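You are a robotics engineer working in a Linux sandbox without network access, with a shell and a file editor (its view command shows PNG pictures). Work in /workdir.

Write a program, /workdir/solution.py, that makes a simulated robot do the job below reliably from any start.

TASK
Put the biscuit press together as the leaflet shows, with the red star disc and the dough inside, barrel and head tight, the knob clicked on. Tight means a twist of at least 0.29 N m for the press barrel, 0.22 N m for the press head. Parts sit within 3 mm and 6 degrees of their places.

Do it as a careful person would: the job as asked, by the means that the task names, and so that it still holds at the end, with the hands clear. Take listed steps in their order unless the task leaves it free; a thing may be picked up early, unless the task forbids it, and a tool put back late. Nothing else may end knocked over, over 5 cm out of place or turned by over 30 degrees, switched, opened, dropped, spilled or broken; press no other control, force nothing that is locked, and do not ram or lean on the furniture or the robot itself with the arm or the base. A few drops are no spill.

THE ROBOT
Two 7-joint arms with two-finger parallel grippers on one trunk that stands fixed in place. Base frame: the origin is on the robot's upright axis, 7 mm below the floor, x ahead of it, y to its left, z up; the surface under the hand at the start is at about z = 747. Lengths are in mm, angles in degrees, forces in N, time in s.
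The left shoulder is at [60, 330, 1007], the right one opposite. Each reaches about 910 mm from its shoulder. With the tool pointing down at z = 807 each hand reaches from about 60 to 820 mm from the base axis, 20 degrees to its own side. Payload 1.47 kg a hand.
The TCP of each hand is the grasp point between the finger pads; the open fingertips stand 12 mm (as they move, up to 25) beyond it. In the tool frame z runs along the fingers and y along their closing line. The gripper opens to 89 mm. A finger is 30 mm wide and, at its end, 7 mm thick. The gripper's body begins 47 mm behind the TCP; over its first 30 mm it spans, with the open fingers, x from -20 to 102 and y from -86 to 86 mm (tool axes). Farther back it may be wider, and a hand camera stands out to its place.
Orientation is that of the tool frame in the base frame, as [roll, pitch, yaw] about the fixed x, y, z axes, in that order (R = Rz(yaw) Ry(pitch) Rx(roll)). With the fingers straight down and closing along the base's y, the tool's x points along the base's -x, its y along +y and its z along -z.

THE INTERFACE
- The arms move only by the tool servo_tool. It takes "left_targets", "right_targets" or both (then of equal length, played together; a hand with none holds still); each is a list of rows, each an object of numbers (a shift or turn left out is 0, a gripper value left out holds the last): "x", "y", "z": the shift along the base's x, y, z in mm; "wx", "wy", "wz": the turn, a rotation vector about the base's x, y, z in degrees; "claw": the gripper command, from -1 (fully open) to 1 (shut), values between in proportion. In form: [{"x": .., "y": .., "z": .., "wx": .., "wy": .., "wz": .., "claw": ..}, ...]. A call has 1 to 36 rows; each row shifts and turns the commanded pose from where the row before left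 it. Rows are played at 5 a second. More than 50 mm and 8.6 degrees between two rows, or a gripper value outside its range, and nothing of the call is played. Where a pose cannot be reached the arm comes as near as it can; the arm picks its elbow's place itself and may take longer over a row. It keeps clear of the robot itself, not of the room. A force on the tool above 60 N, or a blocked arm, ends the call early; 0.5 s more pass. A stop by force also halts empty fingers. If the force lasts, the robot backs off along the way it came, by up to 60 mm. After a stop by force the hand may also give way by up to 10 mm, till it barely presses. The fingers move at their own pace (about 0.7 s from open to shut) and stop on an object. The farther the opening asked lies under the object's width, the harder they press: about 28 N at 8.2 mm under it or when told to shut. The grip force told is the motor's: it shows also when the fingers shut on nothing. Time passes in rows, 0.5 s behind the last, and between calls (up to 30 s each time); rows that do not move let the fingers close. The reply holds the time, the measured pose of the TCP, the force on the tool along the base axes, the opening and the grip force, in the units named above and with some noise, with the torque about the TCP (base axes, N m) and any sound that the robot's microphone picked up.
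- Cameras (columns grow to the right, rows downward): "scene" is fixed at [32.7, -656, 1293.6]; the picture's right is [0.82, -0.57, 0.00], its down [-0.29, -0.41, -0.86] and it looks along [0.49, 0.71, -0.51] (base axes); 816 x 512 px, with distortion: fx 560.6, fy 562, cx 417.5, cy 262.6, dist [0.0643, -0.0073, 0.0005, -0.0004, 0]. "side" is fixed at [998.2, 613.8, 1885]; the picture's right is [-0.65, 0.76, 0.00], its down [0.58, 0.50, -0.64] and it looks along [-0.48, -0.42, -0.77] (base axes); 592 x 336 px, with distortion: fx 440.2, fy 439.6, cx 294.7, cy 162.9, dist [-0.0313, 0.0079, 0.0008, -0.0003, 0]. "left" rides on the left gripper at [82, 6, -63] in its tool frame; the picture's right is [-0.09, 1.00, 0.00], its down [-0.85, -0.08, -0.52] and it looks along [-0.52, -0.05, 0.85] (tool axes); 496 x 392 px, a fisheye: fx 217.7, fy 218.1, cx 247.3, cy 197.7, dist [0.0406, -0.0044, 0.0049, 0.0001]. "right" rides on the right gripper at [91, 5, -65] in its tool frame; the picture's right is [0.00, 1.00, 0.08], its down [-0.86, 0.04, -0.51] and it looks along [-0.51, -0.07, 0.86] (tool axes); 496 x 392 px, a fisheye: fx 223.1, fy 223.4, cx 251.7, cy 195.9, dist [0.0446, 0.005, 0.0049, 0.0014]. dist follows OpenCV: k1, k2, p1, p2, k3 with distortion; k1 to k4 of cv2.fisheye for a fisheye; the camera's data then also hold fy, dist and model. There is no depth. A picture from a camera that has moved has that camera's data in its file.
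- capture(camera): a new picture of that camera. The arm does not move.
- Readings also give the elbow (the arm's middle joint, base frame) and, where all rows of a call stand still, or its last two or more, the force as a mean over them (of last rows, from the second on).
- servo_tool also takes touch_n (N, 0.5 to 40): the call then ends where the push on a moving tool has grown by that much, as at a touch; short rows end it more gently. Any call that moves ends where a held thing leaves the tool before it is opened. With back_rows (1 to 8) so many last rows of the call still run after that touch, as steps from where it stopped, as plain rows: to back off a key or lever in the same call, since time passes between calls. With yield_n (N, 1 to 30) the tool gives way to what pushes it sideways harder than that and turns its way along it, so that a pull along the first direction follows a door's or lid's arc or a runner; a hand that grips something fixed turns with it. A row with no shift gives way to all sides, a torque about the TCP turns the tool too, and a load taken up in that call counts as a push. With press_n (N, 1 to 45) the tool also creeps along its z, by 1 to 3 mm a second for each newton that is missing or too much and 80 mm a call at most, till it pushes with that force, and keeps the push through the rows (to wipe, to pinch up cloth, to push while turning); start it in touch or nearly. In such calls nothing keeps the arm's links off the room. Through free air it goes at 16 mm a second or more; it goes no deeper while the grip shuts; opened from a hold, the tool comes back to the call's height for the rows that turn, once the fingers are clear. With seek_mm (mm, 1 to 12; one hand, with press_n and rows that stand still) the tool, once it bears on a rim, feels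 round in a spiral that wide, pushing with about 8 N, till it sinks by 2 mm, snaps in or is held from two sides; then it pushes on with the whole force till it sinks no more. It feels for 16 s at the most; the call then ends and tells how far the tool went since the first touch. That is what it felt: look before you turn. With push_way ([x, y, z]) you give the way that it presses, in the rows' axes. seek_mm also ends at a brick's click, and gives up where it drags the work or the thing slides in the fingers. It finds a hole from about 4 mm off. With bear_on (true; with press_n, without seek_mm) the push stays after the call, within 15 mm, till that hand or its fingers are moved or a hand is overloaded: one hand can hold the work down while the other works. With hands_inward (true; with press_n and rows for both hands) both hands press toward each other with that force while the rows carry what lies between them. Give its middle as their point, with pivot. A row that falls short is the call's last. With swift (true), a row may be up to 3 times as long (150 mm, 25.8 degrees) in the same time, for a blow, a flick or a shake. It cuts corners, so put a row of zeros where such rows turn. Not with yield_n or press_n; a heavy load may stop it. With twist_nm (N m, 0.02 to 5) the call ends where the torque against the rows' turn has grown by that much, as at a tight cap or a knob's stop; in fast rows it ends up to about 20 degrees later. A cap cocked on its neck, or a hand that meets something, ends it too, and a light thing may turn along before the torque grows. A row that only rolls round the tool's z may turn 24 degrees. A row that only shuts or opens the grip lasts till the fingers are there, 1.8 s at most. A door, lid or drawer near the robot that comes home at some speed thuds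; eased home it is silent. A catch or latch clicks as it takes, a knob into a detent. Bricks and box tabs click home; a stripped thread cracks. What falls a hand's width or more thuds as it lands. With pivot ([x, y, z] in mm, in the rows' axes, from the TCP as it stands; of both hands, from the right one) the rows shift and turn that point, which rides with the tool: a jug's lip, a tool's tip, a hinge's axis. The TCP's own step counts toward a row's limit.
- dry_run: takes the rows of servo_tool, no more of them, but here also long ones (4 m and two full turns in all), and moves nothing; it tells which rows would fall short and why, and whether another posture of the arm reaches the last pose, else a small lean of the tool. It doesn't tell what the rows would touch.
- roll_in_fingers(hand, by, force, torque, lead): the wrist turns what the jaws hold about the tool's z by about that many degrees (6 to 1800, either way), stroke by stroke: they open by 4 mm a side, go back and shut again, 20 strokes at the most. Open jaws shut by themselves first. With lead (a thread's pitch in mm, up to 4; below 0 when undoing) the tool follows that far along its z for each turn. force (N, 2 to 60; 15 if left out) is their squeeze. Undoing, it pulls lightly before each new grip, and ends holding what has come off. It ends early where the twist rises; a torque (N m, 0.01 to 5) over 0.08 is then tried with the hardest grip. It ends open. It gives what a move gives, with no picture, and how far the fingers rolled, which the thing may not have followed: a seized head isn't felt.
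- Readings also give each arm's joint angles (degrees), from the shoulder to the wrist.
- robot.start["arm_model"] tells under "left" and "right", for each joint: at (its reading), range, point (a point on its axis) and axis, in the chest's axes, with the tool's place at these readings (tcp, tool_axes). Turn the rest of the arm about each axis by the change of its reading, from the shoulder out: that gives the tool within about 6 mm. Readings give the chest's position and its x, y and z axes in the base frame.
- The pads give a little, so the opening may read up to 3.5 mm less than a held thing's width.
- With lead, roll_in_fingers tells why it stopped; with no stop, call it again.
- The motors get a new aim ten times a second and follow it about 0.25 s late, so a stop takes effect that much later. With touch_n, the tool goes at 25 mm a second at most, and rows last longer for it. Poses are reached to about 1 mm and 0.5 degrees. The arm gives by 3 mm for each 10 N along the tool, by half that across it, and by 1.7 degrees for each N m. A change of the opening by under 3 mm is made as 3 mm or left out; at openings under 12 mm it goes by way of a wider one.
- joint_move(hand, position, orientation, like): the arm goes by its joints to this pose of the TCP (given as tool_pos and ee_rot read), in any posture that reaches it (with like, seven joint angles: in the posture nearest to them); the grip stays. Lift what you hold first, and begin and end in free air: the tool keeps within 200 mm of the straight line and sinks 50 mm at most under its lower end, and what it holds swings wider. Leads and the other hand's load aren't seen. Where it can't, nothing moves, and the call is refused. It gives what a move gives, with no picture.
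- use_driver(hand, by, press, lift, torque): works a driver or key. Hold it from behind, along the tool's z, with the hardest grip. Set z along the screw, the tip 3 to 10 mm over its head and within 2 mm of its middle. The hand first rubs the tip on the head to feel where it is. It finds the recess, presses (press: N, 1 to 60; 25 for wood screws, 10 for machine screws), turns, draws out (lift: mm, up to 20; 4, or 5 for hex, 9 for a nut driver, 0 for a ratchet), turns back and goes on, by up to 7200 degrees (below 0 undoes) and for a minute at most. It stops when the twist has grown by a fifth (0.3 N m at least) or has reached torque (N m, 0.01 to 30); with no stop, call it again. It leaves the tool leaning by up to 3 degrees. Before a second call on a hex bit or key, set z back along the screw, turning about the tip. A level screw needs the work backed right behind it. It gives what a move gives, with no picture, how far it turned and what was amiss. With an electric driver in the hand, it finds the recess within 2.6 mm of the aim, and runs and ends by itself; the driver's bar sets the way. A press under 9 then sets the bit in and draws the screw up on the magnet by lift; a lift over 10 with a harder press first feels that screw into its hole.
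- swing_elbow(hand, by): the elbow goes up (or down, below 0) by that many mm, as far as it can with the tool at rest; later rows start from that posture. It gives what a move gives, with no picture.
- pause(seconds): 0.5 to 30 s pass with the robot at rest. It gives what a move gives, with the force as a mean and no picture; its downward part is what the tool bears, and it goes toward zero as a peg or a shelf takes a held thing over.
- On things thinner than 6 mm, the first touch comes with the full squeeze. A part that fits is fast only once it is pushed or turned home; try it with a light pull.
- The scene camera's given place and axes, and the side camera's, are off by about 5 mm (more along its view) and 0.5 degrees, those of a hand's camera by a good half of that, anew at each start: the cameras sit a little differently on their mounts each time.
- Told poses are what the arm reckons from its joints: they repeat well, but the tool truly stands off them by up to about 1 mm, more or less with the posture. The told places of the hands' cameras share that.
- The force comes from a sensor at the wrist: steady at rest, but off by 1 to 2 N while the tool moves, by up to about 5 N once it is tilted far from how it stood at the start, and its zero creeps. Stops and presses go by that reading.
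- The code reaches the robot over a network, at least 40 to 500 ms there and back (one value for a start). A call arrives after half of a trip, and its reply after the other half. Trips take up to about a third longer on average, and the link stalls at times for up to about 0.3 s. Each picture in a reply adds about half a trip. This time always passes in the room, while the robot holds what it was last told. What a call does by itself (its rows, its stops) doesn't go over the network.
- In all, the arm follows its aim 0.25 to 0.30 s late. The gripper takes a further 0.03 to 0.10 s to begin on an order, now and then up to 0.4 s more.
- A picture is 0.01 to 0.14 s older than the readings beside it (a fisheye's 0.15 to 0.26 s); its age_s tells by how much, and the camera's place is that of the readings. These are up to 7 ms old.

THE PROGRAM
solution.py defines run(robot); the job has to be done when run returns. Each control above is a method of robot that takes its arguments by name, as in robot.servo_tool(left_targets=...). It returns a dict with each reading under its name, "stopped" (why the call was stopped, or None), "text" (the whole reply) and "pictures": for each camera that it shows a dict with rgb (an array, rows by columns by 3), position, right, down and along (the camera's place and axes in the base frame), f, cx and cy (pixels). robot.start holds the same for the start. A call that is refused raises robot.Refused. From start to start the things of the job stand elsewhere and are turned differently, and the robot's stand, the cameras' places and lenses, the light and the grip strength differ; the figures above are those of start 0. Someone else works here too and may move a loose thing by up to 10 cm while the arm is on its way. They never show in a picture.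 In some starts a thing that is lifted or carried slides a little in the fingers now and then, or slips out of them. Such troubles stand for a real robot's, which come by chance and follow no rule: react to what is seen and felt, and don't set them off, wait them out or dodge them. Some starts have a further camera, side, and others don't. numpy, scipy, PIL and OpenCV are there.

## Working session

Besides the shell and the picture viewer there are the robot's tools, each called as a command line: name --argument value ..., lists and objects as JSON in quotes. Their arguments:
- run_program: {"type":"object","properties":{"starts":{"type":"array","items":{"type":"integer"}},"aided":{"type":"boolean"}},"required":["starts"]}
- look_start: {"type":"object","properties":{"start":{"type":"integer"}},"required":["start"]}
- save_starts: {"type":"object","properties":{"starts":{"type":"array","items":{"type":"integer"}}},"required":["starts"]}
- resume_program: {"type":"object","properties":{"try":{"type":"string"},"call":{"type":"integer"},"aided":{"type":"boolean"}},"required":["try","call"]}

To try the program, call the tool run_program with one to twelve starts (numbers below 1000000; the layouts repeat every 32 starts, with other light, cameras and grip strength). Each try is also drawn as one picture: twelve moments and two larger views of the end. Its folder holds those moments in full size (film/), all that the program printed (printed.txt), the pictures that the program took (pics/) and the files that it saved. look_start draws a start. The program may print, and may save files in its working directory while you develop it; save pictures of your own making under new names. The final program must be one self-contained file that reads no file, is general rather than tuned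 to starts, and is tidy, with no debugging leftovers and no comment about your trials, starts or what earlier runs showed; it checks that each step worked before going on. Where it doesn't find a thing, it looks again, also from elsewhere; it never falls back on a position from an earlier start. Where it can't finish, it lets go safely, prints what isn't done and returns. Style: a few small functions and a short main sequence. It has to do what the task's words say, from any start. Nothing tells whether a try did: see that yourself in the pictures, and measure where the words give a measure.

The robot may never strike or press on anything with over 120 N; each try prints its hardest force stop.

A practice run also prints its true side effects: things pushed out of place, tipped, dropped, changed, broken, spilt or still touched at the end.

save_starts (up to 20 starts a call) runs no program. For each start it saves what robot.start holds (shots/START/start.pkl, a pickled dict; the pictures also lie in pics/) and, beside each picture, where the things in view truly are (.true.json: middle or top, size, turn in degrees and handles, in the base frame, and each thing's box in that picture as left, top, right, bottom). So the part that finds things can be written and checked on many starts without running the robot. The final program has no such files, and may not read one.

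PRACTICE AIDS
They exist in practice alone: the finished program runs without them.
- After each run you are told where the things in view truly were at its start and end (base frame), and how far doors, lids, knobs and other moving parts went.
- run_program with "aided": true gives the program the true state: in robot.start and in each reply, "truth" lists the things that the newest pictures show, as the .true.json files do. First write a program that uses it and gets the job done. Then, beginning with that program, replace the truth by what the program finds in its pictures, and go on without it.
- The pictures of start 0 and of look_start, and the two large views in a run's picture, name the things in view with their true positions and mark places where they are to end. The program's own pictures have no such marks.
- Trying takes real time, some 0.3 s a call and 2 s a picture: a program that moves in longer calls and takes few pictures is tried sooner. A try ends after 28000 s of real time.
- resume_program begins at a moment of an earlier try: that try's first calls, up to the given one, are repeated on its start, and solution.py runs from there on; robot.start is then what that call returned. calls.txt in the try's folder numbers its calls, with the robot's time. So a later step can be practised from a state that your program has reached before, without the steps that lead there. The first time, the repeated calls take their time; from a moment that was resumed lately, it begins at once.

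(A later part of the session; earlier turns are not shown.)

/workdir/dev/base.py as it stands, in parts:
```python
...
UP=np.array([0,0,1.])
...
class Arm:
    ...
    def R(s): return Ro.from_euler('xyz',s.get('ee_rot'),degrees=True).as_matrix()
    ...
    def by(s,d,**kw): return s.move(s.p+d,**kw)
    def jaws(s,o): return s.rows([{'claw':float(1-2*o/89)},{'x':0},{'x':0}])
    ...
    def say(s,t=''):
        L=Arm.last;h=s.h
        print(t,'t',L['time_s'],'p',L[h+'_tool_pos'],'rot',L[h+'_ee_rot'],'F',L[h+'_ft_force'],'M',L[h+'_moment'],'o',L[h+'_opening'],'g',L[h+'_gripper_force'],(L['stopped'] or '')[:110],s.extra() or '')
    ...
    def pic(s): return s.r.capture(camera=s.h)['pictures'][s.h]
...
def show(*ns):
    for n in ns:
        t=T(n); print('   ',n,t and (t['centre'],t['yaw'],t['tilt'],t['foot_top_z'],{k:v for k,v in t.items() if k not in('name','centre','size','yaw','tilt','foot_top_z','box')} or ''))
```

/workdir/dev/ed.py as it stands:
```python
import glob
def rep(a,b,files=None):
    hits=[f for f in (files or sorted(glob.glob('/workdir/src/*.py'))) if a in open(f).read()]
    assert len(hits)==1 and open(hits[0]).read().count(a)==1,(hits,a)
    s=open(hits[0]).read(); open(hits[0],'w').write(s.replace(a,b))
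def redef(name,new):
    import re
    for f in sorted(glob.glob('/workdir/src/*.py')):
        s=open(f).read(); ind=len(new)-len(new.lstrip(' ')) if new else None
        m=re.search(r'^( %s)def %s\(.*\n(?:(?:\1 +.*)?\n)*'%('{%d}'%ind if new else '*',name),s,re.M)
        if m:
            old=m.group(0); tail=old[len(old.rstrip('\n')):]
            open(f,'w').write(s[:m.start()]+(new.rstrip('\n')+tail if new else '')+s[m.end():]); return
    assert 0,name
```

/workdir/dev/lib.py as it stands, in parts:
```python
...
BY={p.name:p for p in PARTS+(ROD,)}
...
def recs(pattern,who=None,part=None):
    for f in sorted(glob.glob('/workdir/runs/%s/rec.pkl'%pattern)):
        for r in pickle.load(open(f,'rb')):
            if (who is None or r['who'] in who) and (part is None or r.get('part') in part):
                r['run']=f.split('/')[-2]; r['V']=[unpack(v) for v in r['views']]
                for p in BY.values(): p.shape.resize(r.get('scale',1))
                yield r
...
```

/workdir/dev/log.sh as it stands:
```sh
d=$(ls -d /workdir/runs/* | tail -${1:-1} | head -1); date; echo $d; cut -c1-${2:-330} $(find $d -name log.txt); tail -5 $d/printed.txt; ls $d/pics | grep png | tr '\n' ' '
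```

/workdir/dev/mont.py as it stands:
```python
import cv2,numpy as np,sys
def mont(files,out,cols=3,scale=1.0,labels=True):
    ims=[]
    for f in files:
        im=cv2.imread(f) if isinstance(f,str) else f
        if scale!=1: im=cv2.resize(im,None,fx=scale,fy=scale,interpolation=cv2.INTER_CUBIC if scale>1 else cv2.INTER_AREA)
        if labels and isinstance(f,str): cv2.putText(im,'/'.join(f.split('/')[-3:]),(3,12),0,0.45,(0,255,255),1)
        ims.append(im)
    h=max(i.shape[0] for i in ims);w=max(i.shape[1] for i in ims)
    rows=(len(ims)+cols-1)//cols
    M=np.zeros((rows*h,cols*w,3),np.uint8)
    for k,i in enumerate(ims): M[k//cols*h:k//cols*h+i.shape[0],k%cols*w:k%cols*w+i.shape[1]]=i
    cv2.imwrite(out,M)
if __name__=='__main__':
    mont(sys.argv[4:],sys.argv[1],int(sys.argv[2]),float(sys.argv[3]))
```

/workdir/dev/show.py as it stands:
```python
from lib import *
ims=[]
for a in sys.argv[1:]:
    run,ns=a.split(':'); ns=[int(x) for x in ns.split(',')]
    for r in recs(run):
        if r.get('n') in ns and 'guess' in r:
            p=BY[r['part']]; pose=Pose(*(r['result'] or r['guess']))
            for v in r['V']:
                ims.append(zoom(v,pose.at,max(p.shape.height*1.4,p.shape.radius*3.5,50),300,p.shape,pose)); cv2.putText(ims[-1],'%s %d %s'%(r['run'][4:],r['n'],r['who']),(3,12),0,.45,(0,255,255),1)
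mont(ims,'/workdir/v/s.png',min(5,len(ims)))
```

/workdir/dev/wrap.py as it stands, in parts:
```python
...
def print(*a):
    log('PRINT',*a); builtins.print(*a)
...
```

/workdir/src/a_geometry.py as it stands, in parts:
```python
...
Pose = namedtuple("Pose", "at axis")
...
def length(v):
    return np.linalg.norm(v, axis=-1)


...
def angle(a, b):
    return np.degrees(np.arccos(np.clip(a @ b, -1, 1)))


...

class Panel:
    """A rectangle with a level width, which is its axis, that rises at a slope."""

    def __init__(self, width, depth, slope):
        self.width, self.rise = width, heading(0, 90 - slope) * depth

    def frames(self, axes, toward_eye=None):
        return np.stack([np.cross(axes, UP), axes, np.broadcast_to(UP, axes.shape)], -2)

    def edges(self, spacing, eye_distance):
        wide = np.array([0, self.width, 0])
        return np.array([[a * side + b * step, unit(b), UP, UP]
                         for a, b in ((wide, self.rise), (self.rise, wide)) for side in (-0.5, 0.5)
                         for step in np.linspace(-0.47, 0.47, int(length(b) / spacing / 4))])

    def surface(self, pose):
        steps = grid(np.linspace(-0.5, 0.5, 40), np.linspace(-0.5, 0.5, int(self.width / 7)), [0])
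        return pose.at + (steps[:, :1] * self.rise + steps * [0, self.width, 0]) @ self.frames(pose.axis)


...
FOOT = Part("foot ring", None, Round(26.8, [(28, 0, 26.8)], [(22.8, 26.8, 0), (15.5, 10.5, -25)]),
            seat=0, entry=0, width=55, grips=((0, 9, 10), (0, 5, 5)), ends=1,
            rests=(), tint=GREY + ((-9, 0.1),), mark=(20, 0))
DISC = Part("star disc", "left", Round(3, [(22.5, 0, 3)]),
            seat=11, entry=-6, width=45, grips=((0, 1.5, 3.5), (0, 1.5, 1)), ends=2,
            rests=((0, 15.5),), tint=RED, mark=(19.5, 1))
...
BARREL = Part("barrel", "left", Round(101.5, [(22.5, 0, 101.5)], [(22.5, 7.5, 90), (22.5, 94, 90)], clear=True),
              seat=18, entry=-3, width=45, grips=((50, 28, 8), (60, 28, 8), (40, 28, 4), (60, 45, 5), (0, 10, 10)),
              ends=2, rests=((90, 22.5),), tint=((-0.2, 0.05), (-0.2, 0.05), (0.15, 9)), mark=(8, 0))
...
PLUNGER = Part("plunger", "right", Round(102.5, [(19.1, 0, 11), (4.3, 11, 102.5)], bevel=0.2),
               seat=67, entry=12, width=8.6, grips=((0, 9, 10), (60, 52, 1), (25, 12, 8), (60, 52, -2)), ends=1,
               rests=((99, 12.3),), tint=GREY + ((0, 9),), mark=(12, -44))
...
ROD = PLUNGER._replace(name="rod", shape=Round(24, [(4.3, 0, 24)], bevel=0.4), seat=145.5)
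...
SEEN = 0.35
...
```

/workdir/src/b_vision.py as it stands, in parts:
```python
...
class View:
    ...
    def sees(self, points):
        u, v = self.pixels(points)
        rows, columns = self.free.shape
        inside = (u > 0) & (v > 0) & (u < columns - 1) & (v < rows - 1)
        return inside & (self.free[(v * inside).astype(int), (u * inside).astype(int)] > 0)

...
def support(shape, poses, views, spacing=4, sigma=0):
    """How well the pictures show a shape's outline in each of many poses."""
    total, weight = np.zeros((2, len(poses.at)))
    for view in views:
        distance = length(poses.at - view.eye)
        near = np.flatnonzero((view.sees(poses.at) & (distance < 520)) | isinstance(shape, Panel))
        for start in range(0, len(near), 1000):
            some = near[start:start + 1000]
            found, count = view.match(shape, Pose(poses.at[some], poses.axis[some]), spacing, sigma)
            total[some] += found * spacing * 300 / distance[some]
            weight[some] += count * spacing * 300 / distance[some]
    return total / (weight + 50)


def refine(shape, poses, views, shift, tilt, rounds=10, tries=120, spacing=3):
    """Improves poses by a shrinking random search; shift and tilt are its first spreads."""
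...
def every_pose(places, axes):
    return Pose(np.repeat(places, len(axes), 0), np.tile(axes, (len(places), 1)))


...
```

```bash
cd /workdir && export OMP_NUM_THREADS=1; tail -qn1 runs/029*/log.txt; grep -E 'see |UNSEEN|SEARCH|colour|PRINT|reach|held' runs/029_start35/log.txt | cut -c1-170 | head -42; python3 dev/show.py 029_start12:316,375,313,331,202,364
```

```text
 428 709 END real 1093
 293 435 END real 576
 462 770 END real 1075
 189 335 END real 366
  65 131   see pick foot ring s 0.90 oc 0.00 d [ 0.9 -1.2 -0.1] err [-0.3 -0.4 -0.2] tilt 0/0
  72 142   UNSEEN pick foot ring s 0.03 oc 0.00 d [0. 0. 0.] err [-46.3 -75.4  -0.2] tilt 0/0
  79 154      servo left [683.9, -23.1, 855.7] F [-0.1, -0.5, -0.3]  {'left hand out of reach, approached as far as the arm can': 'row 4 (row 4: the arm is stretched; sho
  81 155   SEARCH foot ring 2 1.03 [722.9  84.1 746.8] [-0.1 -0.9 -0.2] tilt 2/0
  81 155 PRINT fitting the foot ring: it was not where it had been; trying again
  89 168   see pick foot ring s 0.93 oc 0.00 d [-0.9  0.6 -0.1] err [-1.  -0.3 -0.3] tilt 0/0
  92 174      servo left [709.8, 87.8, 958.7] F [0.2, 0.0, -0.3]  {'left hand out of reach, approached as far as the arm can': 'row 4 (row 4: the arm is stretched; short 
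  96 179   see pick foot ring s 0.95 oc 0.00 d [0.9 0.4 1.1] err [-0.1  0.   0.8] tilt 0/0
 103 197   feel True  short [ 0.1 -0.4  7.4] held err [-0.4 -0.1  0. ] 0
 112 208   see is_seated foot ring s 0.81 oc 0.00 d [ 0.4 -0.  -0.7] err [-0.1  0.3 -0. ] tilt 0/0
 121 222   see pick star disc s 1.05 oc 0.00 d [ 0.1 -0.4 -0.6] err [ 0.2 -0.2  0.4] tilt 0/0
 127 230   see pick star disc s 0.98 oc 0.00 d [-0.4 -0.3 -0.4] err [-0.2 -0.5  0. ] tilt 0/0
 138 249   see insert foot ring s 0.76 oc 0.00 d [ 0.1  0.1 -0.9] err [-0.1  0.4 -0.2] tilt 0/0
 141 253   see check_hold star disc s 0.94 oc 0.00 d [ 0.3 -1.8 -0.6] err [-0.2 -2.  -0.9] tilt 0/0
 143 256   feel True  short [ 0.2 -0.7 20.6] held err [ 0.1 -0.4  0.4] 0
 156 276   colour star disc oc 0.00 [  97.   11. -160.] err [-1.1  1.4 -0.2] 0
 164 288   see pick sealing ring s 1.12 oc 0.00 d [-0.1 -0.5  0.7] err [ 0.1 -0.5  0.9] tilt 0/0
 170 296   see pick sealing ring s 1.03 oc 0.00 d [0.4 0.3 0.2] err [ 0.5 -0.2  1.1] tilt 0/0
 181 315   see insert foot ring s 0.68 oc 0.66 d [ 1.4 -0.7 -1.1] err [ 0.3 -0.3 -0.4] tilt 0/0
 184 318   see check_hold sealing ring s 0.88 oc 0.00 d [-0.7 -0.6 -2.4] err [ 0.1 -1.3 -1.1] tilt 0/0
 186 322   feel True  short [ 0.  -0.5 17.7] held err [ 0.3 -0.8  0.9] 0
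 199 342   colour sealing ring oc 0.00 [-37. -22. -42.] err [-1.7  0.7  0.1] 0
 207 356   see pick barrel s 0.77 oc 0.00 d [-1.2  2.5 -2.9] err [ 0.6  0.8 -2.4] tilt 89/90
 213 363   see pick barrel s 1.07 oc 0.00 d [-1.2 -0.1  1.2] err [-0.6  0.8 -1.2] tilt 90/90
 224 384   see insert foot ring s 0.40 oc 0.31 d [ 2.  -0.5  4.2] err [1.3 0.3 4.8] tilt 11/0
 227 388   see check_hold barrel s 0.65 oc 0.00 d [1.7 2.2 1.2] err [1.1 0.6 1.3] tilt 0/179
 229 392   feel True  short [ 0.5 -0.5 12.7] held err [0.9 0.1 1.4] 179
 240 407   UNSEEN is_seated barrel s 0.21 oc 0.00 d [0. 0. 0.] err [ 1.3 43.3 21.8] tilt 0/80
 246 417      servo left [615.2, 15.2, 919.8] F [0.4, -1.5, -2.1]  {'left hand out of reach, approached as far as the arm can': 'row 5 (row 5: the arm is stretched; short
 248 419   UNSEEN pick barrel s 0.17 oc 0.28 d [0. 0. 0.] err [ 1.3 43.3 21.8] tilt 0/80
 256 430   SEARCH barrel 2 0.86 [529.5 -42.4 778.5] [ 0.5 -0.4 -0.5] tilt 80/80
 256 430 PRINT fitting the barrel: it was not where it had been; trying again
 264 446   see pick barrel s 1.02 oc 0.00 d [-0.8  0.6  0.3] err [-0.4  0.2 -0.2] tilt 79/80
 270 454   see pick barrel s 0.95 oc 0.00 d [ 0.3 -0.2 -0.3] err [-0.1  0.  -0.5] tilt 80/80
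 281 475   see insert foot ring s 0.53 oc 0.29 d [-0.3 -0.9 -0.5] err [0.1 0.4 0.2] tilt 0/0
 284 479   see check_hold barrel s 0.93 oc 0.00 d [ 0.7 -1.4 -0.2] err [ 0.6 -1.1  0.4] tilt 0/1
 286 483   feel True  short [ 0.5  0.5 12.3] held err [0.6 0.1 1.1] 1
 297 498   see is_seated barrel s 0.89 oc 0.00 d [ 0.3 -0.3  5. ] err [0.3 0.1 0.8] tilt 0/0
 307 512   see steady foot ring s 0.50 oc 0.00 d [ 0.4 -1.3 -4. ] err [ 0.8 -1.2 -3.4] tilt 10/0
 319 534   see attempt barrel s 0.85 oc 0.03 d [-1.4  1.5  3.2] err [-0.6  0.3 -1. ] tilt 0/0
 377 642 PRINT the barrel took a twist of 0.46 N m
 386 654   see pick dough s 0.92 oc 0.00 d [ 0.4 -0.4  1.4] err [ 0.6 -0.8 -0.3] tilt 0/0
```

View /workdir/v/s.png

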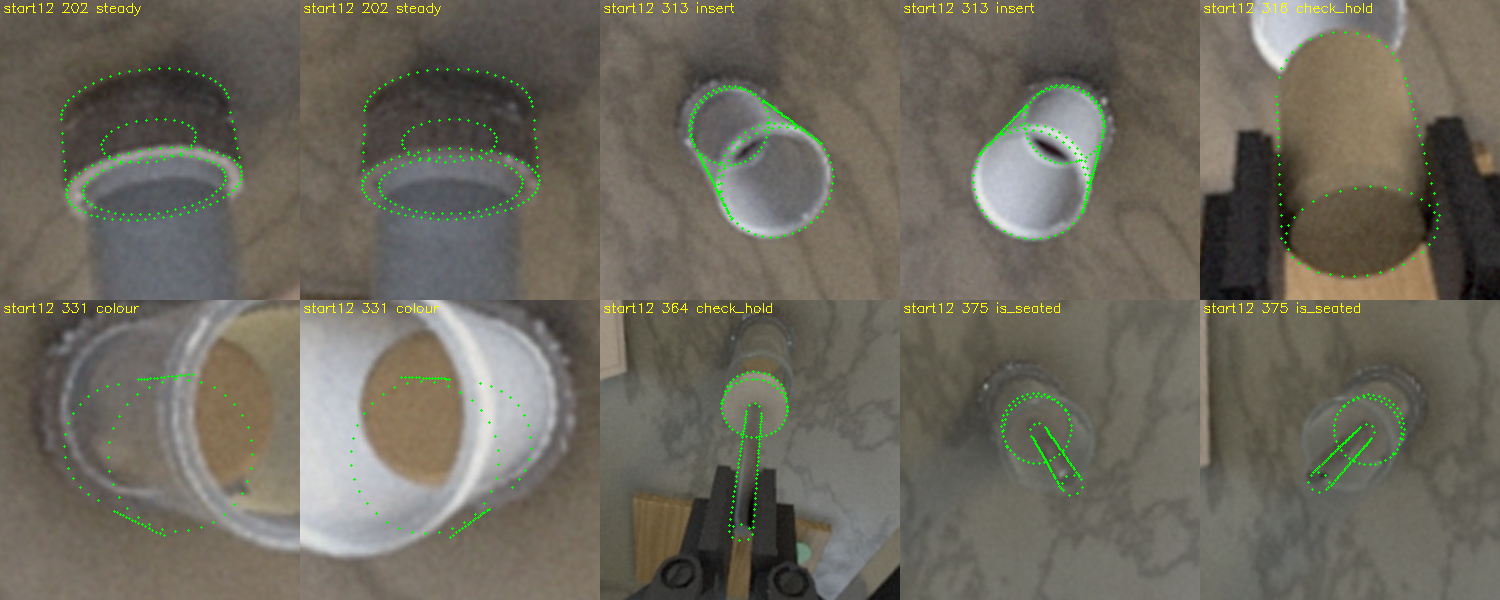

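```bash
cd /workdir && sed -n 227,241p runs/029_start35/calls.txt | tr '\n' ';'; grep -E '^ 2(29|3[0-9]) ' runs/029_start35/log.txt | cut -c1-250; cat > dev/e14.py <<'E'
def run(robot):
    L=Arm(robot,'left')
    L.pic(); show('press barrel','press foot ring'); L.say()
    L.jaws(56); L.say(); show('press barrel','press foot ring'); L.pic()
    for i in range(3):
        L.by(-L.R[:,2]*17); L.say(); show('press barrel')
    L.pic()
    L.jaws(89); L.say(); show('press barrel'); L.pic()
    for i in range(4):
        L.by(UP*30); L.say(); show('press barrel')
E
cat dev/base.py dev/e14.py > solution.py
```

```text
227 388.2 s capture;228 390.1 s servo_tool;229 391.9 s servo_tool;230 393.3 s servo_tool;231 394.9 s servo_tool;232 396.4 s servo_tool;233 398.2 s servo_tool;234 400.4 s joint_move;235 402.1 s servo_tool;236 403.3 s pause;237 403.6 s capture;238 405.7 s servo_tool;239 406.9 s pause;240 407.2 s capture;241 409.3 s servo_tool; 229 392   feel True  short [ 0.5 -0.5 12.7] held err [0.9 0.1 1.4] 179
```

resume_program --try "runs/029_start35" --call 229 --aided true

```text
start 35: the program ran to its end; ended at 406 s after 14 calls; force stops 0; side effects: none; picture: runs/030_start35/film.png
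truly, at the start (base frame, mm): press foot ring middle [677.0, 10.0, 747.0], turned 2.0 degrees; star disc middle [517.0, 354.0, 764.0], turned -124.0 degrees; sealing ring middle [571.0, 278.0, 763.0], turned -111.0 degrees; dough log middle [572.0, 372.0, 775.0], turned 15.0 degrees; plunger middle [792.0, -180.0, 746.0], turned 73.0 degrees; stop collar middle [433.0, -298.0, 741.0], turned -68.0 degrees; press barrel middle [719.0, 429.0, 756.0], turned -41.0 degrees; press head middle [578.0, -294.0, 742.0], turned -42.0 degrees; plunger knob middle [512.0, -170.0, 762.0], turned -100.0 degrees; diamond disc middle [491.0, 299.0, 764.0], turned -111.0 degrees; plunger stand middle [576.0, -158.0, 746.0], turned -91.0 degrees; flower disc middle [534.0, 409.0, 764.0], turned -111.0 degrees; disc stand middle [594.0, 322.0, 749.0], turned -111.0 degrees
truly, at the end (base frame, mm): press foot ring middle [530.0, 0.0, 747.0], turned 32.0 degrees; star disc middle [530.0, 0.0, 747.0], turned -94.0 degrees; sealing ring middle [530.0, 1.0, 750.0], turned -97.0 degrees; dough log middle [572.0, 372.0, 775.0], turned 15.0 degrees; plunger middle [792.0, -180.0, 746.0], turned 73.0 degrees; stop collar middle [433.0, -298.0, 741.0], turned -68.0 degrees; press barrel middle [529.0, -43.0, 778.0], turned -44.0 degrees; press head middle [578.0, -294.0, 742.0], turned -42.0 degrees; plunger knob middle [512.0, -170.0, 762.0], turned -100.0 degrees; plunger stand middle [576.0, -158.0, 746.0], turned -91.0 degrees; diamond disc middle [491.0, 299.0, 764.0], turned -111.0 degrees; disc stand middle [594.0, 322.0, 749.0], turned -111.0 degrees; biscuit press leaflet middle [885.0, 30.0, 867.0], turned -95.0 degrees; flower disc middle [534.0, 409.0, 764.0], turned -111.0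 degrees
```

```bash
cd /workdir && sh dev/log.sh 1 220
```

```text
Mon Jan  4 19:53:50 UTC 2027
/workdir/runs/030_start35
    press barrel ([529.0, 3.0, 809.0], 75.0, 179, [760.0, 857.0], '')
    press foot ring ([530.0, 0.0, 747.0], 32.0, 0, [734.0, 760.0], '')
 t 393.2 p [533.2, 16.2, 821.9] rot [179.9, 60.1, 75.1] F [0.4, -2.1, -0.5] M [0.1, 0.02, -0.07] o 43.2 g 27.3  
 t 395.1 p [533.2, 16.2, 821.9] rot [179.9, 60.1, 75.1] F [0.6, -2.1, -0.6] M [0.08, 0.05, -0.12] o 56.0 g 0.1  
    press barrel ([529.0, -43.0, 778.0], -44.0, 80, [745.0, 812.0], '')
    press foot ring ([530.0, 0.0, 747.0], 32.0, 0, [734.0, 760.0], '')
 t 396.6 p [536.7, 30.3, 830.6] rot [179.9, 60.1, 75.1] F [0.9, -2.1, -0.5] M [0.09, 0.07, -0.15] o 56.0 g 0.1  
    press barrel ([529.0, -43.0, 778.0], -44.0, 80, [745.0, 812.0], '')
 t 397.8 p [540.3, 44.5, 838.9] rot [179.9, 60.1, 75.1] F [0.4, -2.2, -0.5] M [0.12, 0.03, -0.09] o 56.0 g 0.0  
    press barrel ([529.0, -43.0, 778.0], -44.0, 80, [745.0, 812.0], '')
 t 399.0 p [544.0, 58.3, 847.5] rot [179.9, 60.1, 75.1] F [0.6, -1.8, -0.6] M [0.07, 0.05, -0.11] o 56.0 g 0.2  
    press barrel ([529.0, -43.0, 778.0], -44.0, 80, [745.0, 812.0], '')
 t 401.1 p [544.5, 59.2, 847.6] rot [179.9, 60.1, 75.1] F [0.7, -2.1, -0.6] M [0.09, 0.06, -0.13] o 88.8 g 0.0  
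    press barrel ([529.0, -43.0, 778.0], -44.0, 80, [745.0, 812.0], '')
 t 402.7 p [544.4, 58.7, 877.5] rot [179.8, 60.1, 75.0] F [0.8, -2.1, -0.5] M [0.09, 0.06, -0.14] o 88.8 g 0.1  
    press barrel ([529.0, -43.0, 778.0], -44.0, 80, [745.0, 812.0], '')
 t 403.9 p [544.7, 59.4, 907.3] rot [179.9, 60.1, 75.1] F [0.6, -2.2, -0.4] M [0.12, 0.04, -0.12] o 88.8 g 0.0  
    press barrel ([529.0, -43.0, 778.0], -44.0, 80, [745.0, 812.0], '')
 t 405.1 p [544.3, 59.1, 937.1] rot [179.9, 60.1, 75.1] F [0.7, -2.1, -0.6] M [0.1, 0.06, -0.13] o 88.8 g 0.0  
    press barrel ([529.0, -43.0, 778.0], -44.0, 80, [745.0, 812.0], '')
 t 406.2 p [544.3, 59.5, 967.8] rot [179.8, 60.1, 75.0] F [0.7, -2.1, -0.8] M [0.06, 0.06, -0.13] o 88.8 g 0.0  
    press barrel ([529.0, -43.0, 778.0], -44.0, 80, [745.0, 812.0], '')
268_left.png 270_left.png 275_left.png 277_left.png 
```

```bash
cd /workdir/dev && export OMP_NUM_THREADS=1 && python3 - <<'E'
from ed import *
rep('''class Panel:''','''class Stack(Round):
    """Round shapes on one axis, each given with the height of its middle."""

    def __init__(self, layers):
        self.drums = np.concatenate([shape.drums + [0, height, height] for shape, height in layers])
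        self.rims = [(r, z + height, *facings) for shape, height in layers for r, z, *facings in shape.rims]


class Panel:''')
rep('''        near = np.flatnonzero((view.sees(poses.at) & (distance < 520)) | isinstance(shape, Panel))''',
'''        near = np.flatnonzero((view.sees(poses.at) & (distance < 520)) | in_all_views)''')
rep('''    total, weight = np.zeros((2, len(poses.at)))
''','''    total, weight = np.zeros((2, len(poses.at)))
    in_all_views = isinstance(shape, Panel) or np.ptp(poses.at, axis=0).max() < 60 and len(views) < 3
''')
redef('confirm','''def best_fit(shape, guess, views, shift, tilt):
    """The best (score, pose) near a guess."""
    poses, scores = refine(shape, every_pose([guess.at], [guess.axis] * 3), views, shift, tilt)
    return scores.max(), Pose(poses.at[scores.argmax()], poses.axis[scores.argmax()])


def confirm(part, guess, views, spread=2.5):
    """The part's exact pose near a guess, upright if in doubt, or None if it is not there."""
    score, pose = best_fit(part.shape, guess, views, spread, 2 * spread)
    if abs(guess.axis[2]) > 0.8:
        upright_score, upright_pose = best_fit(part.shape, Pose(guess.at, UP), views, spread, 0)
        if upright_score > 0.94 * score:
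            score, pose = upright_score, upright_pose
    return pose if score > SEEN else None
''')
E
cat > t7.py <<'E'
from lib import *
for r in recs('02[79]*',['insert','steady','check_hold','attempt','is_seated']):
    p=BY[r['part']]; g=Pose(*r['guess']); V=r['V']; T=r['true']; sc=r['scale']
    if length(g.at-T)>9 or p in(DISC,) and r['who']=='is_seated': continue
    line='%s %3d %-10s %-9s'%(r['run'][1:3]+r['run'][9:],r['n'],r['who'],p.name[:9])
    def add(s,q): 
        global line; line+=' | %.2f %-17s'%(s,q.at-T)
    if r['who']=='check_hold':
        line+=' prior %-17s'%(g.at-T); add(*best_fit(p.shape,g,V,[.3,.3,4],0)); s,q=best_fit(p.shape,g,V,3,6); add(s,q); line+=' %.0f'%angle(q.axis,g.axis)
    else:
        z=lambda q,e=0:(q.shape,r['table']+q.seat*sc+q.shape.height/2+e-g.at[2])
        e=6 if r['who'] in('steady','attempt') or (r['who']=='is_seated' and p is BARREL) else 0
        L=[z(FOOT)]+([z(BARREL,e)] if p is not FOOT or r['who']=='steady' else [])+([z(ROD)] if p is PLUNGER else [])
        if p is BARREL: T=T-UP*e
        add(*best_fit(Stack(L),g,V,[3,3,0],0)); add(*best_fit(Stack(L),g,V,[3,3,1],0))
    print(line)
E
python3 t7.py | sort -k3,4
```

```text
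2712 217 attempt    barrel    | 0.63 [ 0.  -1.  -1.2]  | 0.63 [ 0.1 -1.2 -0.4] 
2712 254 attempt    barrel    | 0.63 [ 1.1 -0.5 -1.2]  | 0.63 [ 1.3 -0.3 -2.7] 
2712 293 attempt    barrel    | 0.63 [ 0.5 -0.5 -1.2]  | 0.63 [ 0.5 -0.5 -1.4] 
2912 214 attempt    barrel    | 0.54 [ 0.8 -0.2 -0.3]  | 0.54 [ 0.8  0.  -1.1] 
2935 319 attempt    barrel    | 0.66 [-0.3  0.4  1.8]  | 0.69 [-0.6  0.4 -0.6] 
2712 182 check_hold barrel    prior [-1.8 -1.3 -0.7]  | 0.51 [-0.3 -1.6  0.1]  | 0.51 [-0.5 -1.6 -0.1]  1
2912 179 check_hold barrel    prior [-0.1 -1.5 -0.5]  | 0.55 [ 0.8 -1.8  0.6]  | 0.55 [ 1.3 -1.6  0.4]  1
2935 227 check_hold barrel    prior [-0.6 -1.5  0.1]  | 0.62 [ 0.1 -1.7  0.8]  | 0.66 [ 1.7 -2.   1.1]  4
2935 284 check_hold barrel    prior [-0.1  0.3  0.6]  | 0.94 [ 0.6 -1.   0.3]  | 0.97 [ 0.5 -1.2  0.5]  1
2912 316 check_hold dough     prior [-1.2 -0.3 -0.1]  | 0.42 [ 0.3 -1.8 -0.8]  | 0.75 [-0.5 -6.8 -4.5]  5
2935 406 check_hold dough     prior [-0.5 -0.   0.2]  | 0.61 [ 0.2 -0.4  3.8]  | 0.95 [-0.5 -4.8 -4. ]  4
2912 364 check_hold plunger   prior [0.1 0.1 1.2]     | 0.79 [ 0.  -0.5  2.8]  | 0.80 [ 0.1 -0.1  2.1]  1
2712 139 check_hold sealing r prior [-0.9 -1.7  0. ]  | 0.78 [-0.1 -2.2 -1.4]  | 0.84 [ 0.2 -0.9 -0.1]  4
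2732 160 check_hold sealing r prior [ 0.3 -0.3  0.9]  | 0.90 [ 0.5 -1.3 -0.4]  | 0.92 [ 0.5 -1.1  0.3]  3
2912 136 check_hold sealing r prior [-1.1 -1.3  0.8]  | 0.79 [-0.2 -2.1 -1. ]  | 0.83 [-0.  -1.   0.3]  4
2932 160 check_hold sealing r prior [-0.  -0.4  0.5]  | 0.91 [ 0.4 -1.2 -1.3]  | 0.93 [ 0.4 -1.2 -1.1]  2
2935 184 check_hold sealing r prior [ 0.8 -0.7  1.3]  | 0.88 [ 0.3 -1.  -0.8]  | 0.93 [1.  0.  0.7]     4
2712  94 check_hold star disc prior [-0.1 -1.6 -0.3]  | 0.76 [ 0.6 -1.4 -0.9]  | 0.78 [ 0.6 -1.2 -0.7]  1
2732 116 check_hold star disc prior [-0.7  0.  -1.4]  | 0.83 [ 0.4 -0.7 -1. ]  | 0.86 [ 0.  -2.1 -2.7]  1
2912  93 check_hold star disc prior [-0.7 -1.1  1. ]  | 0.77 [ 0.1 -1.2  0.7]  | 0.78 [-0.1 -1.1  0.8]  2
2932 117 check_hold star disc prior [-1.  -0.  -0.8]  | 0.82 [ 0.3 -0.5 -0.2]  | 0.87 [-0.3 -1.8 -1.8]  1
2935 141 check_hold star disc prior [-0.5 -0.2 -0.4]  | 0.85 [ 0.1 -0.8 -0.1]  | 0.95 [ 0.2 -0.6  0.5]  2
2912 313 insert     barrel    | 0.59 [ 1.1 -1.   0.7]  | 0.64 [ 1.  -0.4  3.3] 
2935 403 insert     barrel    | 0.66 [-0.6  0.5  0.8]  | 0.66 [-0.6  0.6  1. ] 
2712  91 insert     foot ring | 0.88 [ 0.1 -0.3 -0.5]  | 0.88 [ 0.1 -0.3 -0.6] 
2712 136 insert     foot ring | 0.77 [ 0.7 -0.6 -0.5]  | 0.77 [ 0.7 -0.6 -0.6] 
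2712 179 insert     foot ring | 0.77 [ 0.  -1.9 -0.5]  | 0.78 [ 0.1 -1.5  0.2] 
2732 113 insert     foot ring | 0.72 [ 0.8 -0.7  0.1]  | 0.72 [ 0.8 -0.7  0.1] 
2732 157 insert     foot ring | 0.67 [ 0.8 -0.9  0.1]  | 0.67 [ 0.6 -0.9 -0.2] 
2912  90 insert     foot ring | 0.87 [ 0.5 -0.5  0.4]  | 0.87 [ 0.4 -0.6 -0. ] 
2912 133 insert     foot ring | 0.77 [ 1.  -0.8  0.4]  | 0.77 [ 1.  -0.9  0.1] 
2912 176 insert     foot ring | 0.79 [ 0.3 -1.   0.4]  | 0.79 [ 0.4 -0.9  0.6] 
2932 114 insert     foot ring | 0.68 [ 0.5 -0.2  0.7]  | 0.68 [ 0.4 -0.2  0.5] 
2932 157 insert     foot ring | 0.68 [0.6 0.1 0.7]     | 0.68 [ 0.5 -0.   0.3] 
2932 199 insert     foot ring | 0.55 [3.3 6.2 0.7]     | 0.55 [3.4 6.4 0.9]    
2932 250 insert     foot ring | 0.56 [3.3 6.  0.7]     | 0.55 [ 3.3  5.4 -0.1] 
2932 285 insert     foot ring | 0.55 [2.8 6.4 0.7]     | 0.56 [3.  6.8 1.3]    
2935 138 insert     foot ring | 0.73 [0.1 0.6 0.7]     | 0.76 [ 0.   0.4 -0.1] 
2935 181 insert     foot ring | 0.65 [0.4 0.1 0.7]     | 0.68 [ 0.4 -0.3 -0.5] 
2935 224 insert     foot ring | 0.49 [ 0.6 15.2  0.7]  | 0.53 [ 3.2 10.9 -2.5] 
2935 281 insert     foot ring | 0.66 [0.1 0.7 0.7]     | 0.66 [0.  0.4 0.2]    
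2712 195 is_seated  barrel    | 0.61 [-0.3 -0.  -1.2]  | 0.63 [ 0.3 -0.3  0.6] 
2912 192 is_seated  barrel    | 0.61 [ 0.7 -1.  -0.3]  | 0.63 [ 0.8 -0.7  1.5] 
2935 297 is_seated  barrel    | 0.70 [-0.3  0.6  1.8]  | 0.70 [-0.   0.4  1. ] 
2712  65 is_seated  foot ring | 0.81 [ 0.2 -0.3 -0.5]  | 0.81 [ 0.2 -0.5 -1. ] 
2732  87 is_seated  foot ring | 0.72 [ 0.7 -0.7  0.1]  | 0.72 [ 0.7 -0.8 -0.1] 
2912  65 is_seated  foot ring | 0.81 [ 0.5 -0.5  0.4]  | 0.82 [ 0.5 -0.7 -0.2] 
2932  87 is_seated  foot ring | 0.68 [ 0.7 -0.4  0.7]  | 0.68 [ 0.7 -0.4  0.7] 
2935 112 is_seated  foot ring | 0.80 [0.  0.5 0.7]     | 0.81 [-0.1  0.3 -0.1] 
2912 375 is_seated  plunger   | 0.24 [ 0.1 -0.1  0.2]  | 0.24 [ 0.1 -0.1  0.1] 
2712 205 steady     foot ring | 0.53 [ 0.6 -2.1 -0.5]  | 0.57 [-0.1 -0.6  0.7] 
2712 241 steady     foot ring | 0.51 [ 0.3 -1.5 -0.5]  | 0.53 [-0.2 -0.5  0.4] 
2712 278 steady     foot ring | 0.52 [ 1.1 -2.  -0.5]  | 0.55 [ 0.5 -0.8  0.9] 
2912 202 steady     foot ring | 0.53 [ 0.5 -1.   0.4]  | 0.55 [-0.1  0.3  1.7] 
2935 307 steady     foot ring | 0.56 [ 0.7 -0.1  0.7]  | 0.60 [ 1.  -1.  -0.9] 
```

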